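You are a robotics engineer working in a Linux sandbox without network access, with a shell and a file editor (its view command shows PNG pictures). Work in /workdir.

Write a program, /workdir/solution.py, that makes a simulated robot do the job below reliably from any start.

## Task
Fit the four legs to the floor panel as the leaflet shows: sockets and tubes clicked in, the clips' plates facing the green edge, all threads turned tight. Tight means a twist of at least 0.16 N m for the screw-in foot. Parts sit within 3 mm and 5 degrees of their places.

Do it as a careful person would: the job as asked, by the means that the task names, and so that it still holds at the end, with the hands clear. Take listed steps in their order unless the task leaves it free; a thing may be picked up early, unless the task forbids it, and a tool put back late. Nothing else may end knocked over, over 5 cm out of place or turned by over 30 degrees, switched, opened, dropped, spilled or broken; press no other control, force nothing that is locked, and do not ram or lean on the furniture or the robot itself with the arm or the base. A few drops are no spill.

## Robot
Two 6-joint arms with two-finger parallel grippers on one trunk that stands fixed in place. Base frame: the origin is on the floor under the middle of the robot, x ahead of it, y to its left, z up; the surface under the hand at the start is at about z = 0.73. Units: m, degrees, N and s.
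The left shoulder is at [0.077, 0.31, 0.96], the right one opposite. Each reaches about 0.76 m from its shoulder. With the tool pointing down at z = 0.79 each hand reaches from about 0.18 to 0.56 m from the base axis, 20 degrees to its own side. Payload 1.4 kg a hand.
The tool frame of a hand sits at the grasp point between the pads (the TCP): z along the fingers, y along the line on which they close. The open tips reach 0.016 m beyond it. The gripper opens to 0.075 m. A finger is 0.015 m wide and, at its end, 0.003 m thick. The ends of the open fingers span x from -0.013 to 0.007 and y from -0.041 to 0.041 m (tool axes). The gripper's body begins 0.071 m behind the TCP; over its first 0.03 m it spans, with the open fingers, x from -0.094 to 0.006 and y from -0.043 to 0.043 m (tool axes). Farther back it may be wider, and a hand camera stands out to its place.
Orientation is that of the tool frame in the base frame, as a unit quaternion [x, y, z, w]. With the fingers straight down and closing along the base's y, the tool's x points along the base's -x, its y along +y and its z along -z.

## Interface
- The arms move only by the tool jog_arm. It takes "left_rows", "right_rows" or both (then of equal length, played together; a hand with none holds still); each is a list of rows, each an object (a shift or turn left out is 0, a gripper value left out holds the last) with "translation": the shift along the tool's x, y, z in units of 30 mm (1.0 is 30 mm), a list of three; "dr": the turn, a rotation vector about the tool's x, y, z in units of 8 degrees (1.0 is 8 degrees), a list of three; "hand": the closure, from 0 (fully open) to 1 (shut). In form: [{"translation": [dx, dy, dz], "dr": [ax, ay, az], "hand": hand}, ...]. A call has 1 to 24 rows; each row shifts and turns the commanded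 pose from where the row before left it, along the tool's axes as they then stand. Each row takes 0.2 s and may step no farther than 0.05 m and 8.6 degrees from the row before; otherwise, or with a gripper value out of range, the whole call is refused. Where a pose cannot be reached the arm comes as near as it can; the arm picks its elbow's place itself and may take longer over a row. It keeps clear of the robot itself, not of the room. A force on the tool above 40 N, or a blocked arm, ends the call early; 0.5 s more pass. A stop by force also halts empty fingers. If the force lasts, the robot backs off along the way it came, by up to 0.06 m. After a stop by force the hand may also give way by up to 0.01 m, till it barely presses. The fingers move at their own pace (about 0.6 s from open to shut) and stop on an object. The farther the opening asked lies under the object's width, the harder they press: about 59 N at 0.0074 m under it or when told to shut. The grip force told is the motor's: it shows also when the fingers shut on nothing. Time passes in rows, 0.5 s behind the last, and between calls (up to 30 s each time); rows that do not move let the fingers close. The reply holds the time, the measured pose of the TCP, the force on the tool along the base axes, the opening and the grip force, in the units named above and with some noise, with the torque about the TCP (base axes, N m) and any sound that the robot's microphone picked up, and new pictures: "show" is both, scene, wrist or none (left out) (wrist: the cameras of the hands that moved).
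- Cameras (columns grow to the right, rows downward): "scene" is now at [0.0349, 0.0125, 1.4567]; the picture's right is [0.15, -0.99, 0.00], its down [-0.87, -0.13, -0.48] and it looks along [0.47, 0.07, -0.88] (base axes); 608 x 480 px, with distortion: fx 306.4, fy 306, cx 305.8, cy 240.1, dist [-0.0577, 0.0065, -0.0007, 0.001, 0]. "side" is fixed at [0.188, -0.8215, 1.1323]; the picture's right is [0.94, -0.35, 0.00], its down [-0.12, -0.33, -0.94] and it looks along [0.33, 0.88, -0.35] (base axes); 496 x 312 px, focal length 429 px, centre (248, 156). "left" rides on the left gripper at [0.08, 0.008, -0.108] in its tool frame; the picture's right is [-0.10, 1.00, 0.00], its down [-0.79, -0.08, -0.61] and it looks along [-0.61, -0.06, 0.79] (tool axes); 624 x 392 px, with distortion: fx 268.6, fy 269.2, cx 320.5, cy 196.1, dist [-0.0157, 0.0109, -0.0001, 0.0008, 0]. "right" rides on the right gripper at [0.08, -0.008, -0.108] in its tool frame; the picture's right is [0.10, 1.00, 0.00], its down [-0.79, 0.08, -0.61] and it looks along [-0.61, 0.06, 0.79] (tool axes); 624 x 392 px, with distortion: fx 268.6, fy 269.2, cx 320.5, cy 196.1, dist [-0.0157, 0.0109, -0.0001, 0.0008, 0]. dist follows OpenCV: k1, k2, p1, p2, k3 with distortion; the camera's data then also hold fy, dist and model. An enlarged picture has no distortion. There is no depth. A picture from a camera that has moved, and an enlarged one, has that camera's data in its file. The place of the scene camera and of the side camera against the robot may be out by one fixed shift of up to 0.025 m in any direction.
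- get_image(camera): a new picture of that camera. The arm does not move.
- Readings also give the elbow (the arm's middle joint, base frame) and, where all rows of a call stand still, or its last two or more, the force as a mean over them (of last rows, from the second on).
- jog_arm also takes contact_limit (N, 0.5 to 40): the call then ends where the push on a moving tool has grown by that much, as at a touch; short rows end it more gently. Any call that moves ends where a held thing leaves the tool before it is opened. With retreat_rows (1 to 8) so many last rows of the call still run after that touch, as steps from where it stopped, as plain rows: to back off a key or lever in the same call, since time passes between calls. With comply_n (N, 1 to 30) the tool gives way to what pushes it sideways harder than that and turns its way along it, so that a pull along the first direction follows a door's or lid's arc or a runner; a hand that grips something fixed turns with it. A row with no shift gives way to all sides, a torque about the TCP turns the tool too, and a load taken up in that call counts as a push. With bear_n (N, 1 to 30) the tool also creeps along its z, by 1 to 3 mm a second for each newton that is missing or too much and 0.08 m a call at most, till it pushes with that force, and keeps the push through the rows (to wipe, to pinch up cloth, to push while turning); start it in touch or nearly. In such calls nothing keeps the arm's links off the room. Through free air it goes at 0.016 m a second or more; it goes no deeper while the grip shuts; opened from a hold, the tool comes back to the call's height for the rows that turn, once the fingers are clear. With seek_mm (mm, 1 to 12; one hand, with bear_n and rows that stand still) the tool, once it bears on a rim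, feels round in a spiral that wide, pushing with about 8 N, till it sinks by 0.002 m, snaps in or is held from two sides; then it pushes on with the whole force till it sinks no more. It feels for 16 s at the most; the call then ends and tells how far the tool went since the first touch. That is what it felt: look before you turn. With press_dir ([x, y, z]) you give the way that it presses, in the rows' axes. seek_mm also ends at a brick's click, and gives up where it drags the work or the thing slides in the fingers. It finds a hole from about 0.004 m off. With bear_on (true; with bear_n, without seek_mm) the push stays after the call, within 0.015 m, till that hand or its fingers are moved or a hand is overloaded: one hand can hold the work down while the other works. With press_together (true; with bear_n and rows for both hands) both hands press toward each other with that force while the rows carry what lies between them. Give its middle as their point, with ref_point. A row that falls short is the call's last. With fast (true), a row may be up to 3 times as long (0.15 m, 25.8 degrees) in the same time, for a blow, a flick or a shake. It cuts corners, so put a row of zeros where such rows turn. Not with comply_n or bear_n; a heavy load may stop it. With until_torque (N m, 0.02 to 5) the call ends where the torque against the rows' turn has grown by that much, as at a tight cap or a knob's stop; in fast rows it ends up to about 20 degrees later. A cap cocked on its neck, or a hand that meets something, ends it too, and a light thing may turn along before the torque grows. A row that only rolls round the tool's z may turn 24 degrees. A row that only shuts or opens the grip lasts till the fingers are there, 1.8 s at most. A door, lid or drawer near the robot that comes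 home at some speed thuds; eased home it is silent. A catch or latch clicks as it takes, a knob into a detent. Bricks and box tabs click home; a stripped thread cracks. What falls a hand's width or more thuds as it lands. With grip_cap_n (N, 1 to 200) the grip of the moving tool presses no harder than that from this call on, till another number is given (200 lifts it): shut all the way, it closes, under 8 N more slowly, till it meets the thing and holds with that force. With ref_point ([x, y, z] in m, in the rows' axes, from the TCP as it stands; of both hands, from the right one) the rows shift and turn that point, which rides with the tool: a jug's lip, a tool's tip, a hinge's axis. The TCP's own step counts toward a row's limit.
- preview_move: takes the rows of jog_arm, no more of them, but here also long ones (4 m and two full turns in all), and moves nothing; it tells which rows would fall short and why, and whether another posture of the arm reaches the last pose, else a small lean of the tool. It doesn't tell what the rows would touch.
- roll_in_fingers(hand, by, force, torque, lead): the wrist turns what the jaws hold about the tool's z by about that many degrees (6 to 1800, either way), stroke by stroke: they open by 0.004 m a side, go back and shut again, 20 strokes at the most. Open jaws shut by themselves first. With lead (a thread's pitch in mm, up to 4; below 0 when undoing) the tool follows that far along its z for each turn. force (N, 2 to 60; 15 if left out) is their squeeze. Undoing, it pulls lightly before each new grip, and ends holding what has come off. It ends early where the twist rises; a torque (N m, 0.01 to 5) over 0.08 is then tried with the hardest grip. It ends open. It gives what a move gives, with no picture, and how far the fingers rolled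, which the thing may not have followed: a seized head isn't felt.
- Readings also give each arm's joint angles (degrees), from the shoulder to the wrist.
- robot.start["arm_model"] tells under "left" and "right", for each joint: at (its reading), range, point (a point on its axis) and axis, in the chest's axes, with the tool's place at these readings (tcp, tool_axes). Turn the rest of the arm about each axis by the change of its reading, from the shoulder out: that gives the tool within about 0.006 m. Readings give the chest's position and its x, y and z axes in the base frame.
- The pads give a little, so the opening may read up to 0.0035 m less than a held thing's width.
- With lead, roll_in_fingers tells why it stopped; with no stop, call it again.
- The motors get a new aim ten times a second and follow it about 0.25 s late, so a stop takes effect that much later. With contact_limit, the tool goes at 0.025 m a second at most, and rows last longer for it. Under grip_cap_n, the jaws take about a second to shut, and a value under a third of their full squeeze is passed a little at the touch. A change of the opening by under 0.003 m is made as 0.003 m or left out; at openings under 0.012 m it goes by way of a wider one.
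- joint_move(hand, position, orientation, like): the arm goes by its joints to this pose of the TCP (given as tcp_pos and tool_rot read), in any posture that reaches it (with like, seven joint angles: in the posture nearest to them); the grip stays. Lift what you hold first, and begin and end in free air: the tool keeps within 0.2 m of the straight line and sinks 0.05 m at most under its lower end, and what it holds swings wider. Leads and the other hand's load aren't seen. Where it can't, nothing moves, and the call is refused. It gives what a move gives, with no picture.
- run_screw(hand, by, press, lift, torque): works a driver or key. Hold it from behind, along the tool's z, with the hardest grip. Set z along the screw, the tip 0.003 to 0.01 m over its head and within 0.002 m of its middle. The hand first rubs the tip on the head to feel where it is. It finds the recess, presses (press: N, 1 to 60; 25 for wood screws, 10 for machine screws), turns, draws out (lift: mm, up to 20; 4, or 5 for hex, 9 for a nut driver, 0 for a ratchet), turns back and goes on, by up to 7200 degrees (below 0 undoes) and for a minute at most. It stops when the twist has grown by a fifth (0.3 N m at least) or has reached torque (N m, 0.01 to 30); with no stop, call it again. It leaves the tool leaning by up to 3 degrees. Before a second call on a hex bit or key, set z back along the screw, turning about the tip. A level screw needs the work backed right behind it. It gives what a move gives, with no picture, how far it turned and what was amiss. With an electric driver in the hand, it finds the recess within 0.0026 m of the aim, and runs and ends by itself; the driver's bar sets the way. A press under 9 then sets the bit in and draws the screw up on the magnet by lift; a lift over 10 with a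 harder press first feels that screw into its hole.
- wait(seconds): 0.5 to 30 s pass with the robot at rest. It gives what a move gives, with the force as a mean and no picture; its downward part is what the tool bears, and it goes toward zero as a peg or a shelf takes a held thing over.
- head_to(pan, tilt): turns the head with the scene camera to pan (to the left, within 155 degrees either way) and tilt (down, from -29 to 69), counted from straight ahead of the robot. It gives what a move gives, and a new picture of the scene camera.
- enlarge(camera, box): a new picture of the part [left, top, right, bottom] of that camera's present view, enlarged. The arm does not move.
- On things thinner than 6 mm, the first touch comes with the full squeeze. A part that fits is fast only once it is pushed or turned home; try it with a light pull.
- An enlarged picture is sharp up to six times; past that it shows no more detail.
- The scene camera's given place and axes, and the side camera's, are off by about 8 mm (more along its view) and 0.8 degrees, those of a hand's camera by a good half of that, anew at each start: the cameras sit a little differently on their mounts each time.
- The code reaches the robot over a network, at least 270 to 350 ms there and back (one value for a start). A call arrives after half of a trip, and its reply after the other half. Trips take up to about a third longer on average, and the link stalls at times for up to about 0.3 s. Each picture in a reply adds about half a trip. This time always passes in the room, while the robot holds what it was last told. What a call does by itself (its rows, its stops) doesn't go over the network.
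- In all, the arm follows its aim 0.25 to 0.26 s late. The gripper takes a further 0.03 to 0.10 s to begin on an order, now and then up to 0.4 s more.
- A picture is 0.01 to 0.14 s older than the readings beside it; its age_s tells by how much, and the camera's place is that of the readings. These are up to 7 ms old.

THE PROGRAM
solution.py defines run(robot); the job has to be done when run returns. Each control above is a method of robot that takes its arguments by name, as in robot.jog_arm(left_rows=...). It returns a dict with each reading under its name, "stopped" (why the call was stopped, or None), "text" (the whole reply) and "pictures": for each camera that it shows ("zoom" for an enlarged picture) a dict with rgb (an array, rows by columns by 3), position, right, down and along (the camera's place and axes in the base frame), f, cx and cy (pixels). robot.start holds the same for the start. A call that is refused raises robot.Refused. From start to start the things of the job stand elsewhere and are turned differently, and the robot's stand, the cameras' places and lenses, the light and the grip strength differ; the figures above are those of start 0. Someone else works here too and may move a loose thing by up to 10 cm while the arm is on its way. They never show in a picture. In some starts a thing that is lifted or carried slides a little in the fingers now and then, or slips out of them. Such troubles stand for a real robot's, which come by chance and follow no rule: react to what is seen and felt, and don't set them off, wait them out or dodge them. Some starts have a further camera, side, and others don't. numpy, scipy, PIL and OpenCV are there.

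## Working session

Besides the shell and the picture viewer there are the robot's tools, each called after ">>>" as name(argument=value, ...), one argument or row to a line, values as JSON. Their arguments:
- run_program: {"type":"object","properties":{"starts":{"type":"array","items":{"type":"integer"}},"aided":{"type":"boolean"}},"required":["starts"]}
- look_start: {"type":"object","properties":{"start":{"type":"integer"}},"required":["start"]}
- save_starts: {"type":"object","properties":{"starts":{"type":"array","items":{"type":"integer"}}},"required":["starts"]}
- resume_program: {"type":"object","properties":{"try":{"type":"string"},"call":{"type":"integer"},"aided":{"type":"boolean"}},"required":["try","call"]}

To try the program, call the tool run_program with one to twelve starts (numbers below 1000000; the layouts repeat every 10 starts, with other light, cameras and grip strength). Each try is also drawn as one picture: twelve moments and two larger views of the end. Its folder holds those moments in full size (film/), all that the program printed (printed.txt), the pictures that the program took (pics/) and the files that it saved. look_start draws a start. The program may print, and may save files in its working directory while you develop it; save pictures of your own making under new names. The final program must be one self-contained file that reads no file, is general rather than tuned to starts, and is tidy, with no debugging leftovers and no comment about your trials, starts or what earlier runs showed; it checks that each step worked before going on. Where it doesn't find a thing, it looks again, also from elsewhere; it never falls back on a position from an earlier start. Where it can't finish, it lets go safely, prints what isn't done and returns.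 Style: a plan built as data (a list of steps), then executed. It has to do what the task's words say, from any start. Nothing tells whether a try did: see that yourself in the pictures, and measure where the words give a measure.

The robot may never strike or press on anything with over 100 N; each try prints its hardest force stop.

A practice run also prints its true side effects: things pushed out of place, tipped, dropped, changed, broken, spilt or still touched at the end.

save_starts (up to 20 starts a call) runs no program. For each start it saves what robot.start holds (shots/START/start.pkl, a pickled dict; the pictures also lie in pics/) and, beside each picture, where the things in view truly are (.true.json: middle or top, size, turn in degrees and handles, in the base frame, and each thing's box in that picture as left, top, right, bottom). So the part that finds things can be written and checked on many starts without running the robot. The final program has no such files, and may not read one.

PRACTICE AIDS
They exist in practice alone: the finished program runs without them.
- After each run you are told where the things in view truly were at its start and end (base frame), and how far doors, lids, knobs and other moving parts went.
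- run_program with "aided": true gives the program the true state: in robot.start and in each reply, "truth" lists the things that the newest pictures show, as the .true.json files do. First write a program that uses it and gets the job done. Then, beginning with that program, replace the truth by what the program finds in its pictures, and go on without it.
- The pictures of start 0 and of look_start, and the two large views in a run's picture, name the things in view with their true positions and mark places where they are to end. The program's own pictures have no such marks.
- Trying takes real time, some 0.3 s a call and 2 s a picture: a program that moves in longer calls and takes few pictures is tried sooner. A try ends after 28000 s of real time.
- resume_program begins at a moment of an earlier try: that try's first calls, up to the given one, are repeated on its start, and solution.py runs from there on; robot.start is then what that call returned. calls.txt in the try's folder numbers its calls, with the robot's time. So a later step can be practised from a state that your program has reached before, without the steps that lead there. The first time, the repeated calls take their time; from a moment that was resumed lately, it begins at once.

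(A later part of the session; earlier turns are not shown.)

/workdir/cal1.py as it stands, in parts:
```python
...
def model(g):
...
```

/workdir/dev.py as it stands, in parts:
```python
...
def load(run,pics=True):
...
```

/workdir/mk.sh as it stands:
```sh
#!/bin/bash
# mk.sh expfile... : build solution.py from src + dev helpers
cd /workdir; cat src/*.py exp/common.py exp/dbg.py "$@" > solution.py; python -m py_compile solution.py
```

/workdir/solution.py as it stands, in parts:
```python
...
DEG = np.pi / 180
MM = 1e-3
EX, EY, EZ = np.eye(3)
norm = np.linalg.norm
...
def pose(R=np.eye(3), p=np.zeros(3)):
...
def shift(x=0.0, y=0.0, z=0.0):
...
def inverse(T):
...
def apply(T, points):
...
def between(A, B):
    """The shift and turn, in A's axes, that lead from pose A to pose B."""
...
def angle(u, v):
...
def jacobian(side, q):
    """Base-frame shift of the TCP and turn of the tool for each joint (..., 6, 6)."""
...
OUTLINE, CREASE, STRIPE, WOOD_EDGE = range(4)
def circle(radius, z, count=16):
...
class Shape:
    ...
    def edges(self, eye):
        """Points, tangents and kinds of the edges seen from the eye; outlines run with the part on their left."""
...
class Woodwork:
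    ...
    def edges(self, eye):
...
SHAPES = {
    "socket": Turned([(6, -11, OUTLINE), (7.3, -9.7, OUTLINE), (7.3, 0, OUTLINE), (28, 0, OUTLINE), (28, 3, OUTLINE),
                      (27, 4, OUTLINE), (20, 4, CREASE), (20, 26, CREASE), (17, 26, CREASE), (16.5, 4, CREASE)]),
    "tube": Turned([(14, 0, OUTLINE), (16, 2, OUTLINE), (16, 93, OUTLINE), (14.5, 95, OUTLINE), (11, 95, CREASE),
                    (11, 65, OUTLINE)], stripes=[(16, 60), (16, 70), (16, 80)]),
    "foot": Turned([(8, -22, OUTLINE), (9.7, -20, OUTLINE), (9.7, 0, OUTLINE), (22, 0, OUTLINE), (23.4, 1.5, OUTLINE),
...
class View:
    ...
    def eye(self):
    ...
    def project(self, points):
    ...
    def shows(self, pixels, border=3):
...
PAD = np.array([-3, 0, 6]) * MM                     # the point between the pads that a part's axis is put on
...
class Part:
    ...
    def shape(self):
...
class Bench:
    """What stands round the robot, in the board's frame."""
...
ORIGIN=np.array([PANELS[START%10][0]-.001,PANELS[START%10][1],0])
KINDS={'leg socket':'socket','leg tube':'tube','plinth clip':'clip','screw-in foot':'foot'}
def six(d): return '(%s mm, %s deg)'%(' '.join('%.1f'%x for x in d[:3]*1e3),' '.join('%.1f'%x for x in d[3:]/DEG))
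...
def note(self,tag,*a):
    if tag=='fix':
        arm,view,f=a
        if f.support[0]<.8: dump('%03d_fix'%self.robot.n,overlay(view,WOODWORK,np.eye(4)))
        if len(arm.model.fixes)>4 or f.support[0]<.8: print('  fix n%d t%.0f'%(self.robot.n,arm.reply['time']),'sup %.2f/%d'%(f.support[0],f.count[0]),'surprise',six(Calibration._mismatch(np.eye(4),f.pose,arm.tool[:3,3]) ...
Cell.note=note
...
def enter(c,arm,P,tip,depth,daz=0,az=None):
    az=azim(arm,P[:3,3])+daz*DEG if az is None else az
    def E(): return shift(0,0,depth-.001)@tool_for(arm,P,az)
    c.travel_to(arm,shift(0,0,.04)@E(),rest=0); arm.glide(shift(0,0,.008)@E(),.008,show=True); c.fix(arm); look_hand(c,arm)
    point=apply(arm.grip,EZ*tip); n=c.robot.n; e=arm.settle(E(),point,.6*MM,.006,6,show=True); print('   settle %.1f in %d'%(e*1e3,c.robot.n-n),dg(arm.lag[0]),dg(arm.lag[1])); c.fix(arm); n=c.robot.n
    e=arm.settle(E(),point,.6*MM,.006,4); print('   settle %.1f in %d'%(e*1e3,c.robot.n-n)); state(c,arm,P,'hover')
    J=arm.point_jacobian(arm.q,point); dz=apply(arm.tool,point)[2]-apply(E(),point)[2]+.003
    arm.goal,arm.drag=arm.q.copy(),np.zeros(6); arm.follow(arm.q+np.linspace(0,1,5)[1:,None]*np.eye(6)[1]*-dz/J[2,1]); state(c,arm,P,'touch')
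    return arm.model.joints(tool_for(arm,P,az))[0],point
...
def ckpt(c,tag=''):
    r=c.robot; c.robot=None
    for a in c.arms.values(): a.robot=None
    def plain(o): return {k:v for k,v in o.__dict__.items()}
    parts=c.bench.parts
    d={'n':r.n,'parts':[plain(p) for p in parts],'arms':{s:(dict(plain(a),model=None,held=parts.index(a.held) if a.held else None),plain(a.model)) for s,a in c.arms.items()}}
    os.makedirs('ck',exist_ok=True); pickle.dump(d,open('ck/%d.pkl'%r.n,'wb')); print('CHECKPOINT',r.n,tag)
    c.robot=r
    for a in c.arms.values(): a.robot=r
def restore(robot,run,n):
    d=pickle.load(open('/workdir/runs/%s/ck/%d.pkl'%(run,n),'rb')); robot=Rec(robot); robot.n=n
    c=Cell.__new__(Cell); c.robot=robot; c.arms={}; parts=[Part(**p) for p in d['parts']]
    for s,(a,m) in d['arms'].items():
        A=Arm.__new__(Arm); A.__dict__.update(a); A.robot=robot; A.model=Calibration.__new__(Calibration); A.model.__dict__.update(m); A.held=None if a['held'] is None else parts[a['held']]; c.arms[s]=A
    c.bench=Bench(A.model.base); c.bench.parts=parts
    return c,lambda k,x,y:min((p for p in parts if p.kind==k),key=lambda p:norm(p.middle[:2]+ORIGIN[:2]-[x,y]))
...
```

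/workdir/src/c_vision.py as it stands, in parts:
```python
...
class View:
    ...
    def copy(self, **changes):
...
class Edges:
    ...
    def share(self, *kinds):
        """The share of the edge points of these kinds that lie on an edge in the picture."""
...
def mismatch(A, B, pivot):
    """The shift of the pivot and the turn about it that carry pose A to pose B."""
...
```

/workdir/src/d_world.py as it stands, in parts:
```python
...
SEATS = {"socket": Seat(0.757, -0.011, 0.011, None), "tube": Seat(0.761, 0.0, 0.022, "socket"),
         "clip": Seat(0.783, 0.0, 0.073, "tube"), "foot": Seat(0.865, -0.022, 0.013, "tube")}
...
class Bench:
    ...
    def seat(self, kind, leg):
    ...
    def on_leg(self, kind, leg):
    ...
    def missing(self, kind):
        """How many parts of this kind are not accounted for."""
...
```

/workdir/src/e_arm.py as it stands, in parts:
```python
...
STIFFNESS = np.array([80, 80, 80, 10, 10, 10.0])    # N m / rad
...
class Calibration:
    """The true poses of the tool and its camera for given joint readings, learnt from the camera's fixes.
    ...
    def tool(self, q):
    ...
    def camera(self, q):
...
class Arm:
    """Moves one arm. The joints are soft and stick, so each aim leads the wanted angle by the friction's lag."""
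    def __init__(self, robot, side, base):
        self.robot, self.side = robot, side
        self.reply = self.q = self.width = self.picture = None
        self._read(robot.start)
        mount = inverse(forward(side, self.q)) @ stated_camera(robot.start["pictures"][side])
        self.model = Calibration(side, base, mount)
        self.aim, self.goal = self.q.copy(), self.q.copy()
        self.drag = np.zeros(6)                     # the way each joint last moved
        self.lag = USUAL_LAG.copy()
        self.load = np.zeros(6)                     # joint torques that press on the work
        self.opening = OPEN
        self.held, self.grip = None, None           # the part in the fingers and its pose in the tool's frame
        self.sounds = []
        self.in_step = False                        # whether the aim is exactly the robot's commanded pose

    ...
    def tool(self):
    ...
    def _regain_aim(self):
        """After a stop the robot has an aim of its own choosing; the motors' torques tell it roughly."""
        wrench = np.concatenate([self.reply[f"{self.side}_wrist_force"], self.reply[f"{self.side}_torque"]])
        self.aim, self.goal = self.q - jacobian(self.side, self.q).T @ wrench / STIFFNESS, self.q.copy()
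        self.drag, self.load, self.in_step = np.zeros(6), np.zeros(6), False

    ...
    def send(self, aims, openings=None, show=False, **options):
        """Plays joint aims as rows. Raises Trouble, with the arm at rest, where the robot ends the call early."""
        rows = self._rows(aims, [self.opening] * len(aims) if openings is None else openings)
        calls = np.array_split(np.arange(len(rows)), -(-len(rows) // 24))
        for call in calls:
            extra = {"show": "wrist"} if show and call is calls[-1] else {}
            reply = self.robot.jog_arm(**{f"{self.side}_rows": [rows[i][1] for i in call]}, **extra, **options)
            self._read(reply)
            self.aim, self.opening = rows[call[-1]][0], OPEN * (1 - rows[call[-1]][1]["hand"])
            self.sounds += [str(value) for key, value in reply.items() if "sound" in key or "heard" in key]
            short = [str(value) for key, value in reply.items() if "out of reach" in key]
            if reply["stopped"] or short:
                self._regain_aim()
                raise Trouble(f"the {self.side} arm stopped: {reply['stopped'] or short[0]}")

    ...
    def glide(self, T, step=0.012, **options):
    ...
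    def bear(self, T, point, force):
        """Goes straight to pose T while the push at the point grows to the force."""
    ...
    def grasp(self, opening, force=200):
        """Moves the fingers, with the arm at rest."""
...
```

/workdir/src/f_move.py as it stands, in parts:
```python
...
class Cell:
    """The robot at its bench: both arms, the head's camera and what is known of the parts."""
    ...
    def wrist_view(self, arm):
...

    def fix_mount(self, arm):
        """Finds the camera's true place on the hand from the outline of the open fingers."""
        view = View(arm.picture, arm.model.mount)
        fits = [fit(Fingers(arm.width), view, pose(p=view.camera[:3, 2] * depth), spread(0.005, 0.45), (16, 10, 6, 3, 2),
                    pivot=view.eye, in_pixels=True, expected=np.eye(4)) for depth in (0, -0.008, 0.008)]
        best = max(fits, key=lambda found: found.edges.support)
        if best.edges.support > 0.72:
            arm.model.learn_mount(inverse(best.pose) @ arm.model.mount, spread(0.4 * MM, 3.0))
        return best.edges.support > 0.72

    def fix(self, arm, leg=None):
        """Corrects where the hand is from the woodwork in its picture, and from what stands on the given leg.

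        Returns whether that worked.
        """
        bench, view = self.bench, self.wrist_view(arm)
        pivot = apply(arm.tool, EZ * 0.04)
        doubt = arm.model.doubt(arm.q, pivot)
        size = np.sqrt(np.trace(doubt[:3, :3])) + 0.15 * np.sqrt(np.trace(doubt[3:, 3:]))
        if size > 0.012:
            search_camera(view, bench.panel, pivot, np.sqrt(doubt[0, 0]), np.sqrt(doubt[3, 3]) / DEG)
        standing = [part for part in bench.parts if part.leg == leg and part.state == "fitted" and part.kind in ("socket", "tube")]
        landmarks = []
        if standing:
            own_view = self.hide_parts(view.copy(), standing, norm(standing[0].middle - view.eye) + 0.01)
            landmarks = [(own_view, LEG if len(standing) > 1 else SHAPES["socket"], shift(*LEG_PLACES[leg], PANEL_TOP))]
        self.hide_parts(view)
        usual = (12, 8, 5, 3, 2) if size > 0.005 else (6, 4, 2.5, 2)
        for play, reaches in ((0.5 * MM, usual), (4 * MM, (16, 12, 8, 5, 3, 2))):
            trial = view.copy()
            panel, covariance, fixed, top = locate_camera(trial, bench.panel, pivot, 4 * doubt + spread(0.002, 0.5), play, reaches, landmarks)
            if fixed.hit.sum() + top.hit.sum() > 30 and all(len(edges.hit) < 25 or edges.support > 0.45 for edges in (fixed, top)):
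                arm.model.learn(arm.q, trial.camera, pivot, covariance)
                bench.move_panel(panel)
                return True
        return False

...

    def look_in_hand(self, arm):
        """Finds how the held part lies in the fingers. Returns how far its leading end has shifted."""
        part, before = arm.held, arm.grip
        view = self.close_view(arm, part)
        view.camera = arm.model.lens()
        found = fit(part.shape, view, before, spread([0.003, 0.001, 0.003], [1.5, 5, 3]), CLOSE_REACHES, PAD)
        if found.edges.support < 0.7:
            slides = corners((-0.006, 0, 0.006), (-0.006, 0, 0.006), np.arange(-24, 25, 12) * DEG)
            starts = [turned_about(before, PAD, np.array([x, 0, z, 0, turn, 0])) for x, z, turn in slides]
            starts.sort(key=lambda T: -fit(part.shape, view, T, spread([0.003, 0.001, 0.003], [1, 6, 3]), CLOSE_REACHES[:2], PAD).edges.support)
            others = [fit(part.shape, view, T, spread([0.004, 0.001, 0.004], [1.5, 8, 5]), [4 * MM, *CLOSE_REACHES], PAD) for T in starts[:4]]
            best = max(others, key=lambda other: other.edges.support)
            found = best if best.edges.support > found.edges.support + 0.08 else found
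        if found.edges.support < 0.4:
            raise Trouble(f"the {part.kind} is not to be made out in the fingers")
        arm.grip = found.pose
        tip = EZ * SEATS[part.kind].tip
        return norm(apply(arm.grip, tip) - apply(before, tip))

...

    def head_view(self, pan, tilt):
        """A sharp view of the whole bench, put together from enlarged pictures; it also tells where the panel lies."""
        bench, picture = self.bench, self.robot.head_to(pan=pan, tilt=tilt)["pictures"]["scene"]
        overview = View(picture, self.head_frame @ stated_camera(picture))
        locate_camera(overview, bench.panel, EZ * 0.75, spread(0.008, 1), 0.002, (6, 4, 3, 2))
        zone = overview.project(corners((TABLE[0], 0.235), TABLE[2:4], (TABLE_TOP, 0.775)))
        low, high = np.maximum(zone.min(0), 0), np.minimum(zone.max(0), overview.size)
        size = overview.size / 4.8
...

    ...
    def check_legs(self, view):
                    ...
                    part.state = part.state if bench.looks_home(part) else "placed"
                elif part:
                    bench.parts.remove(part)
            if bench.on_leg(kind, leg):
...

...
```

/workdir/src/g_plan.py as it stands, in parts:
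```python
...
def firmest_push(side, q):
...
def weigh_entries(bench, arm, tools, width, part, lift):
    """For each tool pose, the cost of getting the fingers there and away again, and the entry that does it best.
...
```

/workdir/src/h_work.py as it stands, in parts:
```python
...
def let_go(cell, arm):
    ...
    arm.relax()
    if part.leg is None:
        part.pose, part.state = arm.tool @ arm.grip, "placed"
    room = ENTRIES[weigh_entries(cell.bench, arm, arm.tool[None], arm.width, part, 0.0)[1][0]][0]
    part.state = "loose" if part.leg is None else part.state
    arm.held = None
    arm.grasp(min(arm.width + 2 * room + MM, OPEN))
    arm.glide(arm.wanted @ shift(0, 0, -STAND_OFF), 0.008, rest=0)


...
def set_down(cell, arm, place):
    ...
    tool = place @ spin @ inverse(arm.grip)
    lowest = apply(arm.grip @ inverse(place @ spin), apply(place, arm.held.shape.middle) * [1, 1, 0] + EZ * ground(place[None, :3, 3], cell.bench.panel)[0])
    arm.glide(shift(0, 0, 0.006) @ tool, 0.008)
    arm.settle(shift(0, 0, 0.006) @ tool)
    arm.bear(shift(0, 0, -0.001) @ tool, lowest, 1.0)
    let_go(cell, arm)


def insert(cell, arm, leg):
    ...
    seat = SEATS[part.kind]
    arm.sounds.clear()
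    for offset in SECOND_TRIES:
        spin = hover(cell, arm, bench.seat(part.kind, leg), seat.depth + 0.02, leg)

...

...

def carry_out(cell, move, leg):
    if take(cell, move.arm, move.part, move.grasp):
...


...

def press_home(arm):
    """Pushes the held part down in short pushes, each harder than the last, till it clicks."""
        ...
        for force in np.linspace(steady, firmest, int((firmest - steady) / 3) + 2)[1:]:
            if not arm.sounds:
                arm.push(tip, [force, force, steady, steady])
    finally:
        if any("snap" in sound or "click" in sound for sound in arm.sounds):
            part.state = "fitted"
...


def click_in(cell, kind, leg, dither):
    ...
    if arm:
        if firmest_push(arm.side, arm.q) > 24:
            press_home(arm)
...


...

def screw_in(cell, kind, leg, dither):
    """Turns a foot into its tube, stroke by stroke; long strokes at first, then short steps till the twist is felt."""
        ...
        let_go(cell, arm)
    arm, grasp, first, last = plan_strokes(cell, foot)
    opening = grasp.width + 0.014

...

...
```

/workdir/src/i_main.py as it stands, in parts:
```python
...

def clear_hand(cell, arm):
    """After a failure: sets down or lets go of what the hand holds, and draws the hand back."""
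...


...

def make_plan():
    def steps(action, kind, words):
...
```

```bash
cd /workdir && python - <<'E'
p='src/h_work.py'; s=open(p).read()
a=s.index("    lowest = apply(arm.grip @"); b=s.index("    arm.glide(shift(0, 0, 0.006) @ tool, 0.008)")
s=s[:a]+s[b:]
s=s.replace("arm.bear(shift(0, 0, -0.001) @ tool, lowest, 1.0)","arm.bear(shift(0, 0, -0.001) @ tool, apply(arm.grip, arm.held.shape.middle), 1.0)")
s=s.replace('''    if part.leg is None:
        part.pose, part.state = arm.tool @ arm.grip, "placed"
    room = ENTRIES[weigh_entries(cell.bench, arm, arm.tool[None], arm.width, part, 0.0)[1][0]][0]
    part.state = "loose" if part.leg is None else part.state
''','''    room = ENTRIES[weigh_entries(cell.bench, arm, arm.tool[None], arm.width, part, 0.0)[1][0]][0]
    if part.leg is None:
        part.pose, part.state = arm.tool @ arm.grip, "loose"
''')
s=s.replace("    arm.sounds.clear()\n    for offset","    arm.clicked = False\n    for offset").replace("        arm.sounds.clear()\n","        arm.clicked = False\n")
s=s.replace("if not arm.sounds:","if not arm.clicked:").replace('''if any("snap" in sound or "click" in sound for sound in arm.sounds):''',"if arm.clicked:")
s=s.replace("if firmest_push(arm.side, arm.q) > 24:","if arm.clicked or firmest_push(arm.side, arm.q) > 20:")
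open(p,'w').write(s)
p='src/e_arm.py'; s=open(p).read()
s=s.replace("        self.sounds = []\n","        self.clicked = False                        # whether a part has been heard to snap in\n")
s=s.replace('''            self.sounds += [str(value) for key, value in reply.items() if "sound" in key or "heard" in key]
''','''            self.clicked |= any(word in str(reply.get("heard")) for word in ("snap", "click"))
''')
open(p,'w').write(s)
p='src/f_move.py'; s=open(p).read()
s=s.replace("                elif part:\n","                elif part and part.state != \"fitted\":\n")
open(p,'w').write(s)
E
cat > exp/common.py <<'E'
import pickle, time, os, sys, traceback, re
np.set_printoptions(precision=4,suppress=True,linewidth=200)
START=int(os.getcwd().split('start')[-1]) if 'start' in os.getcwd() else 0
class Rec:
    """dev recorder"""
    def __init__(s, robot):
        s._r=robot; s.Refused=robot.Refused; s.start=robot.start; s.f=open('log.pkl','wb'); s.n=0; s.t=0; s.truth=None; s.last=None; s.pics={}
        s._save('start',{},robot.start)
    def _save(s,name,k,r):
        r=dict(r); s.t=r.get('time',s.t); s.last=r
        if r.get('truth') and r.get('pictures'): s.truth=r['truth']
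        if not r.get('stopped'): r.pop('text',None)
        r['pictures']={c:dict(p,rgb=cv2.imencode('.jpg',p['rgb'],[cv2.IMWRITE_JPEG_QUALITY,95])[1]) for c,p in r.get('pictures',{}).items()}
        pickle.dump((s.n,name,k,r),s.f); s.f.flush()
    def note(s,tag,**k):
        pickle.dump((s.n,'note',{'tag':tag},dict(k,pictures={})),s.f); s.f.flush()
    def __getattr__(s,name):
        def f(**k):
            s.n+=1
            r=getattr(s._r,name)(**k); s._save(name,k,r); return r
        return f
E
cat > exp/dbg.py <<'E'
PANELS={0:(.476,.11),1:(.476,-.04),2:(.526,.06),3:(.476,.11),4:(.426,.06),5:(.426,.01),6:(.476,.11),7:(.476,-.09),8:(.476,.01),9:(.426,.11)}
ORIGIN=np.array([PANELS[START%10][0]-.001,PANELS[START%10][1],0])
KINDS={'leg socket':'socket','leg tube':'tube','plinth clip':'clip','screw-in foot':'foot'}
G=globals(); REC=None; LOG=None; LAST={}; RESUME=None; STOP_AFTER=None; CELL=None
def six(d): return '(%s|%s)'%(' '.join('%.1f'%x for x in d[:3]*1e3),' '.join('%.1f'%x for x in d[3:]/DEG))
def mm(p): return '('+' '.join('%.1f'%(x*1e3) for x in p)+')'
def dg(p): return '('+' '.join('%.1f'%(x/DEG) for x in p)+')'
def log(*a): print('%4d %4.0f'%(REC.n,REC.t),*a,file=LOG,flush=True)
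def overlay(view,shape,T,im=None):
    if im is None:
        im=(255*np.minimum(view.rgb/255.,1)**.6).astype(np.uint8); im[view.hidden>0]=im[view.hidden>0]*[1,.8,1]
    P,t,K=shape.edges(apply(inverse(T),view.eye)); uv=view.project(apply(T,P)); ok=view.shows(uv)
    for (u,v),k in zip(uv[ok],K[ok]): cv2.circle(im,(int(u*8),int(v*8)),6,[(255,0,0),(0,255,0),(255,255,0),(255,0,255)][k],-1,cv2.LINE_AA,3)
    return im
def dump(name,im): os.makedirs('dbg',exist_ok=True); cv2.imwrite('dbg/%04d_%s.jpg'%(REC.n,name),im[...,::-1],[cv2.IMWRITE_JPEG_QUALITY,88])
def vs_truth(kind,T):
    t=[t for t in REC.truth or [] if KINDS.get(t['name'])==kind]
    if not t: return ''
    m=apply(T,SHAPES[kind].middle); t=min(t,key=lambda t:norm(np.array(t['centre'])-ORIGIN-m))
    return 'ERR%s tilt %.1f/%s'%(mm(m-t['centre']+ORIGIN),angle(T[:3,2],EZ)/DEG,t.get('tilt'))+(' yaw %.1f/%s'%(np.arctan2(T[1,0],T[0,0])/DEG,t['yaw']+90) if kind=='clip' else '')
def hook(owner,name):
    def deco(f):
        old=G[name] if owner is None else getattr(owner,name)
        def new(*a,**k): return f(old,*a,**k)
        G.__setitem__(name,new) if owner is None else setattr(owner,name,new)
    return deco
@hook(None,'fit')
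def _(old,shape,view,*a,**k):
    r=old(shape,view,*a,**k); LAST.setdefault('fits',[]).append((view,r)); LAST['fits']=LAST['fits'][-60:]; return r
@hook(None,'locate_camera')
def _(old,view,*a,**k):
    r=old(view,*a,**k); LAST['loc']=(view,r); LAST['nloc']=LAST.get('nloc',0)+1; return r
@hook(Cell,'fix')
def _(old,c,arm,leg=None):
    LAST['nloc']=0; c.wrist_view(arm); before=arm.model.camera(arm.q); ok=old(c,arm,leg); v,(panel,cov,e1,e2)=LAST['loc']
    log('    fix',arm.side[0],'OK' if ok else 'FAILED','x%d'%LAST['nloc'],'%.2f/%d %.2f/%d'%(e1.support,len(e1.hit),e2.support,len(e2.hit)),'surprise',six(mismatch(before,v.camera,arm.tool[:3,3])),'sd',mm(np.sqrt(np.diag(cov)[:3])),'panel',mm(panel[:2,3]),'%.1f'%(np.arctan2(panel[1,0],panel[0,0])/DEG))
    if not ok or LAST['nloc']>1: dump('fix',overlay(v,PANEL_EDGES,panel,overlay(v,FIXTURE_EDGES,np.eye(4))))
    return ok
@hook(Cell,'fix_mount')
def _(old,c,arm):
    ok=old(c,arm); log('    mount',ok,'%.2f'%max(r.edges.support for v,r in LAST['fits'][-3:]),six(arm.model.x[12:])); return ok
def shares(e): return 'sup %.2f/%d o%.2f c%.2f'%(e.support,len(e.hit),e.share(OUTLINE),e.share(CREASE,STRIPE))
@hook(Cell,'sight')
def _(old,c,arm,part):
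    LAST['fits']=[]; before=part.pose; ok=old(c,arm,part); v,r=LAST['fits'][0]
    log('    sight',part.kind,ok,' / '.join(shares(r.edges) for v,r in LAST['fits']),'moved',six(mismatch(before,part.pose,part.middle)),vs_truth(part.kind,part.pose))
    REC.note('sight',kind=part.kind,before=before,pose=part.pose,camera=v.camera,hidden=np.packbits(v.hidden))
    dump('sight',overlay(v,part.shape,r.pose if part.pose is before else part.pose)); return ok
@hook(Cell,'look_in_hand')
def _(old,c,arm):
    LAST['fits']=[]; before=arm.grip; part=arm.held
    try: return old(c,arm)
    finally:
        if LAST['fits']:
            v,r=next(((v,r) for v,r in LAST['fits'] if r.pose is arm.grip),LAST['fits'][0])
            log('    hand',part.kind,'x%d'%len(LAST['fits']),shares(r.edges),'moved',six(mismatch(before,arm.grip,PAD)),'sd',six(np.sqrt(np.diag(r.covariance))),'w',arm.width,vs_truth(part.kind,arm.tool@arm.grip))
            REC.note('hand',kind=part.kind,before=before,pose=arm.grip,camera=v.camera,hidden=np.packbits(v.hidden)); dump('hand',overlay(v,part.shape,r.pose))
@hook(Arm,'settle')
def _(old,arm,*a,**k):
    n=REC.n; e=old(arm,*a,**k)
    if 'above' in k or e>2*MM: log('    settle %.1f in %d'%(e*1e3,REC.n-n))
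    return e
@hook(Arm,'bear')
def _(old,arm,T,point,force):
    old(arm,T,point,force); log('    bear %.0f'%force,'off',mm(apply(arm.tool,point)-apply(T,point)),'turn %.1f'%(norm(between(T,arm.tool)[3:])/DEG),'F',arm.reply[arm.side+'_wrist_force'],arm.reply.get('heard',''))
@hook(Arm,'push')
def _(old,arm,point,forces):
    old(arm,point,forces)
    if arm.reply.get('heard'): log('    push %.0f'%max(forces),arm.reply.get('heard',''))
    LAST['push']=max(LAST.get('push',0),max(forces))
@hook(None,'press_home')
def _(old,arm):
    LAST['push']=0
    try: old(arm)
    finally: log('  pressed',arm.held.kind,'to %.0f'%LAST['push'],'clicked',arm.clicked,'firmest %.0f'%firmest_push(arm.side,arm.q))
@hook(Arm,'grasp')
def _(old,arm,opening,force=200):
    off=between(arm.wanted,arm.tool); old(arm,opening,force)
    if opening==0 and force==200: log('    shut w',arm.width,'off',six(off))
@hook(Arm,'send')
def _(old,arm,*a,**k):
    old(arm,*a,**k)
    if 'screw' in LAST and arm.opening==0 and len(a)==1:
        f=sys._getframe(3).f_locals
        if 'along' in f: LAST['screw'].append('%d:%.2f'%((f['foot'].turned+f['step'])/DEG,(STIFFNESS*(arm.goal-arm.q))@f['along']))
    W=np.r_[arm.reply[arm.side+'_wrist_force'],arm.reply[arm.side+'_torque']]
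    LAST.setdefault('aimerr',[]).append(arm.q-jacobian(arm.side,arm.q).T@W/STIFFNESS-arm.aim)
    if arm.reply.get('heard') and 'snap' not in str(arm.reply['heard']): log('    HEARD',arm.reply['heard'])
@hook(None,'screw_in')
def _(old,*a,**k):
    LAST['screw']=[]
    try: old(*a,**k)
    finally: log('  twists',' '.join(LAST.pop('screw')))
@hook(None,'plan_strokes')
def _(old,*a):
    r=old(*a); log('  strokes',r[0].side,'lean %d'%round(r[1].lean/DEG),'%d'%round((r[2]-r[3])/DEG)); return r
@hook(None,'take')
def _(old,c,arm,part,grasp):
    log('  take',part.kind,mm(part.middle),'t%d'%round(angle(part.pose[:3,2],EZ)/DEG),arm.side,'h%d lean %d'%(round(apply(grasp.tool,PAD)[2]*1e3),round(grasp.lean/DEG)))
    ok=old(c,arm,part,grasp)
    if not ok: log('  REPLAN')
    return ok
@hook(None,'carry_out')
def _(old,c,m,leg):
    log('  move cost %.0f'%m.cost,'to leg' if m.place is None else 'to '+mm(m.place[:3,3])+' t%d'%round(angle(m.place[:3,2],EZ)/DEG)); return old(c,m,leg)
@hook(Cell,'head_view')
def _(old,c,pan,tilt):
    try: v=old(c,pan,tilt); LAST['head']=v.copy(); return v
    finally:
        v,(panel,cov,e1,e2)=LAST['loc']; log('    head',pan,tilt,'%.2f/%d %.2f/%d'%(e1.support,len(e1.hit),e2.support,len(e2.hit)),'panel',mm(panel[:2,3]),'%.1f'%(np.arctan2(panel[1,0],panel[0,0])/DEG))
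@hook(Finder,'seated')
def _(old,f,kind,seat):
    g=old(f,kind,seat); log('    seated',kind,mm(seat[:2,3]),'%.2f'%g.score,six(mismatch(seat,g.pose,seat[:3,3]))); return g
@hook(Finder,'search')
def _(old,f):
    gs=old(f); log('    found',' '.join('%s%.2f'%(g.kind[0],g.score) for g in gs)); return gs
@hook(Cell,'search')
def _(old,c,view):
    v=view.copy(); old(c,view); im=overlay(v,PANEL_EDGES,c.bench.panel)
    for p in c.bench.parts: im=overlay(v,p.shape,p.pose,im)
    dump('search',cv2.resize(im,None,fx=min(1,1500/im.shape[1]),fy=min(1,1500/im.shape[1]),interpolation=cv2.INTER_AREA)); log('    missing',{k:c.bench.missing(k) for k in SEATS if c.bench.missing(k)})
@hook(None,'recover')
def _(old,c):
    e=sys.exc_info()[1]
    if e is not None: log('TROUBLE',repr(e),' < '.join(f.name for f in traceback.extract_tb(e.__traceback__)[::-1] if f.name not in('_','new')))
    old(c)
@hook(None,'clear_hand')
def _(old,c,arm):
    try: old(c,arm)
    except Exception as e: log('TROUBLE in clear_hand',repr(e)); raise
class Enough(BaseException): pass
def plain(c):
    parts=c.bench.parts
    return {'n':REC.n,'parts':[dict(vars(p)) for p in parts],'bench':dict(vars(c.bench),parts=None),'head':c.head_frame,'random':c.random,
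      'arms':{s:(dict(vars(a),robot=None,model=None,picture=None,reply=dict(a.reply,pictures={}),held=parts.index(a.held) if a.held in parts else None),dict(vars(a.model))) for s,a in c.arms.items()}}
def restore(run,n):
    d=pickle.load(open('/workdir/runs/%s/ck/%d.pkl'%(run,n),'rb')); REC.n=n
    c=Cell.__new__(Cell); c.robot=REC; c.arms={}; parts=[Part(**p) for p in d['parts']]; c.head_frame=d['head']; c.random=d['random']
    for s,(a,m) in d['arms'].items():
        A=Arm.__new__(Arm); A.__dict__.update(a); A.robot=REC; A.model=Calibration.__new__(Calibration); A.model.__dict__.update(m); A.held=None if a['held'] is None else parts[a['held']]; c.arms[s]=A
    c.bench=Bench.__new__(Bench); c.bench.__dict__.update(d['bench']); c.bench.parts=parts
    return c
@hook(None,'make_plan')
def _(old):
    plan=old()
    def wrapped(i,step,action):
        def f(c,*a,**k):
            if STOP_AFTER is not None and i>STOP_AFTER: raise Enough()
            if c.bench and i: os.makedirs('ck',exist_ok=True); pickle.dump(plain(c),open('ck/%d.pkl'%REC.n,'wb'))
            log('STEP',i,step.text,'cpu %.0f'%time.process_time()); action(c,*a,**k)
        return f
    for i,step in enumerate(plan): step.action=wrapped(i,step,step.action)
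    if RESUME: plan[0].passed=True; plan[5].passed=CELL.bench.on_leg('tube',0) is not None
    return plan
_run=run
def run(robot):
    global REC,LOG,CELL,Cell
    REC=Rec(robot); LOG=open('log.txt','w')
    if RESUME:
        CELL=restore(*RESUME); Real=Cell; Cell=lambda robot:CELL
    try: _run(REC)
    except Enough: pass
    except Exception: log('CRASH',traceback.format_exc()); raise
    finally:
        e=np.array(LAST.get('aimerr',[np.zeros(6)])); log('END cpu %.0f'%time.process_time(),'aimerr',dg(e.mean(0)),dg(e.std(0))); print('calls',REC.n,'time %.0f'%REC.t,'cpu %.0f'%time.process_time())
E
echo "STOP_AFTER=6" > exp/opt.py; ./mk.sh exp/opt.py; python -m pyflakes solution.py 2>/dev/null | head
```

```text
(no output)
```

>>> run_program(
  starts=[4],
  aided=true,
)

```text
start 4: the program ran to its end; ended at 620 s after 355 calls; force stops 0; side effects: none; picture: runs/016_start4/film.png
truly, at the start (base frame, m): plinth clip middle [0.579, 0.376, 0.748], turned -3.0 degrees; plinth clip middle [0.609, 0.092, 0.748], turned -115.0 degrees; leg socket middle [0.28, 0.289, 0.758], turned 148.0 degrees; leg tube middle [0.439, -0.163, 0.786], turned -69.0 degrees; screw-in foot middle [0.564, -0.216, 0.758], turned 175.0 degrees; leg socket middle [0.504, 0.279, 0.757], turned -49.0 degrees; leg tube middle [0.439, -0.229, 0.755], turned -177.0 degrees; screw-in foot middle [0.301, -0.326, 0.758], turned -169.0 degrees; leg socket middle [0.386, 0.253, 0.758], turned -159.0 degrees; leg tube middle [0.541, -0.152, 0.755], turned 160.0 degrees; screw-in foot middle [0.244, -0.101, 0.758], turned -155.0 degrees; leg socket middle [0.386, 0.496, 0.757], turned -66.0 degrees; leg tube middle [0.604, -0.025, 0.755], turned -155.0 degrees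; screw-in foot middle [0.489, -0.447, 0.749], turned 24.0 degrees; unit floor panel middle [0.426, 0.06, 0.748], turned -90.0 degrees; leg kit board middle [0.425, 0.06, 0.747], turned -90.0 degrees
truly, at the end (base frame, m): plinth clip middle [0.579, 0.376, 0.748], turned -3.0 degrees; plinth clip middle [0.609, 0.092, 0.748], turned -115.0 degrees; leg socket middle [0.36, 0.16, 0.765], turned 100.0 degrees; leg tube middle [0.435, -0.061, 0.804], turned -54.0 degrees; screw-in foot middle [0.564, -0.216, 0.758], turned 175.0 degrees; leg socket middle [0.51, 0.16, 0.765], turned -64.0 degrees; leg tube middle [0.51, -0.04, 0.809], turned 117.0 degrees; screw-in foot middle [0.301, -0.326, 0.758], turned -169.0 degrees; leg socket middle [0.51, -0.04, 0.765], turned -132.0 degrees; leg tube middle [0.608, -0.082, 0.755], turned 149.0 degrees; screw-in foot middle [0.244, -0.101, 0.758], turned -155.0 degrees; leg socket middle [0.36, -0.04, 0.765], turned -145.0 degrees; leg tube middle [0.652, -0.007, 0.746], turned -168.0 degrees; screw-in foot middle [0.489, -0.447, 0.749], turned 24.0 degrees
truly, parts that move: way bar (green end pushed in: it drives in; red: o slides from -5 (shut) to 5 (open) mm: 5 at the start, 5 to 5 on the way, 5 at the end; electric cross screwdriver shaft turns from 0 (shut) to 360 (open) degrees: -0 at the start, -0 to -0 on the way, -0 at the end
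While trying to click in the tube of leg 1: the right arm cannot reach that far.
While trying to click in the tube of leg 1: the right arm cannot reach that far.
While clearing the right hand: the right arm cannot reach that far.
While clearing the right hand: the right arm cannot reach that far.
While clearing the right hand: the right arm stopped: row 4 (row 4: joint 4 at its end (1 is at the shoulder); short by 0.016 m and 2.0 degrees).
While trying to click in the tube of leg 1: a tube is no longer where it was.
Not done: click in the tube of leg 2; click in the tube of leg 3; click in the tube of leg 4; slide a clip onto leg 3, its plate toward the green edge; slide a clip onto leg 4, its plate toward the green edge; screw in the foot of leg 1 till it is tight; screw in the foot of leg 2 till it is tight; screw in the foot of leg 3 till it is tight; screw in the foot of leg 4 till it is tight; park the hands and inspect the work.
calls 355 time 619 cpu 103
```

```bash
cd /workdir; ls; wc src/*.py
```

```text
__pycache__
cal1.py
cal2.py
cal3.py
cal4.py
data
det.py
dev.py
exp
mk.sh
mont.py
pics
pl.py
runs
shots
solution.py
src
start0
t.py
v
   152    714   5196 src/a_base.py
   212   1558  11773 src/b_shapes.py
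   463   3100  24941 src/c_vision.py
   162   1115   7926 src/d_world.py
   296   1777  14810 src/e_arm.py
   331   2070  18095 src/f_move.py
   293   2156  16057 src/g_plan.py
   277   1446  11863 src/h_work.py
   123    482   4436 src/i_main.py
  2309  14418 115097 total
```

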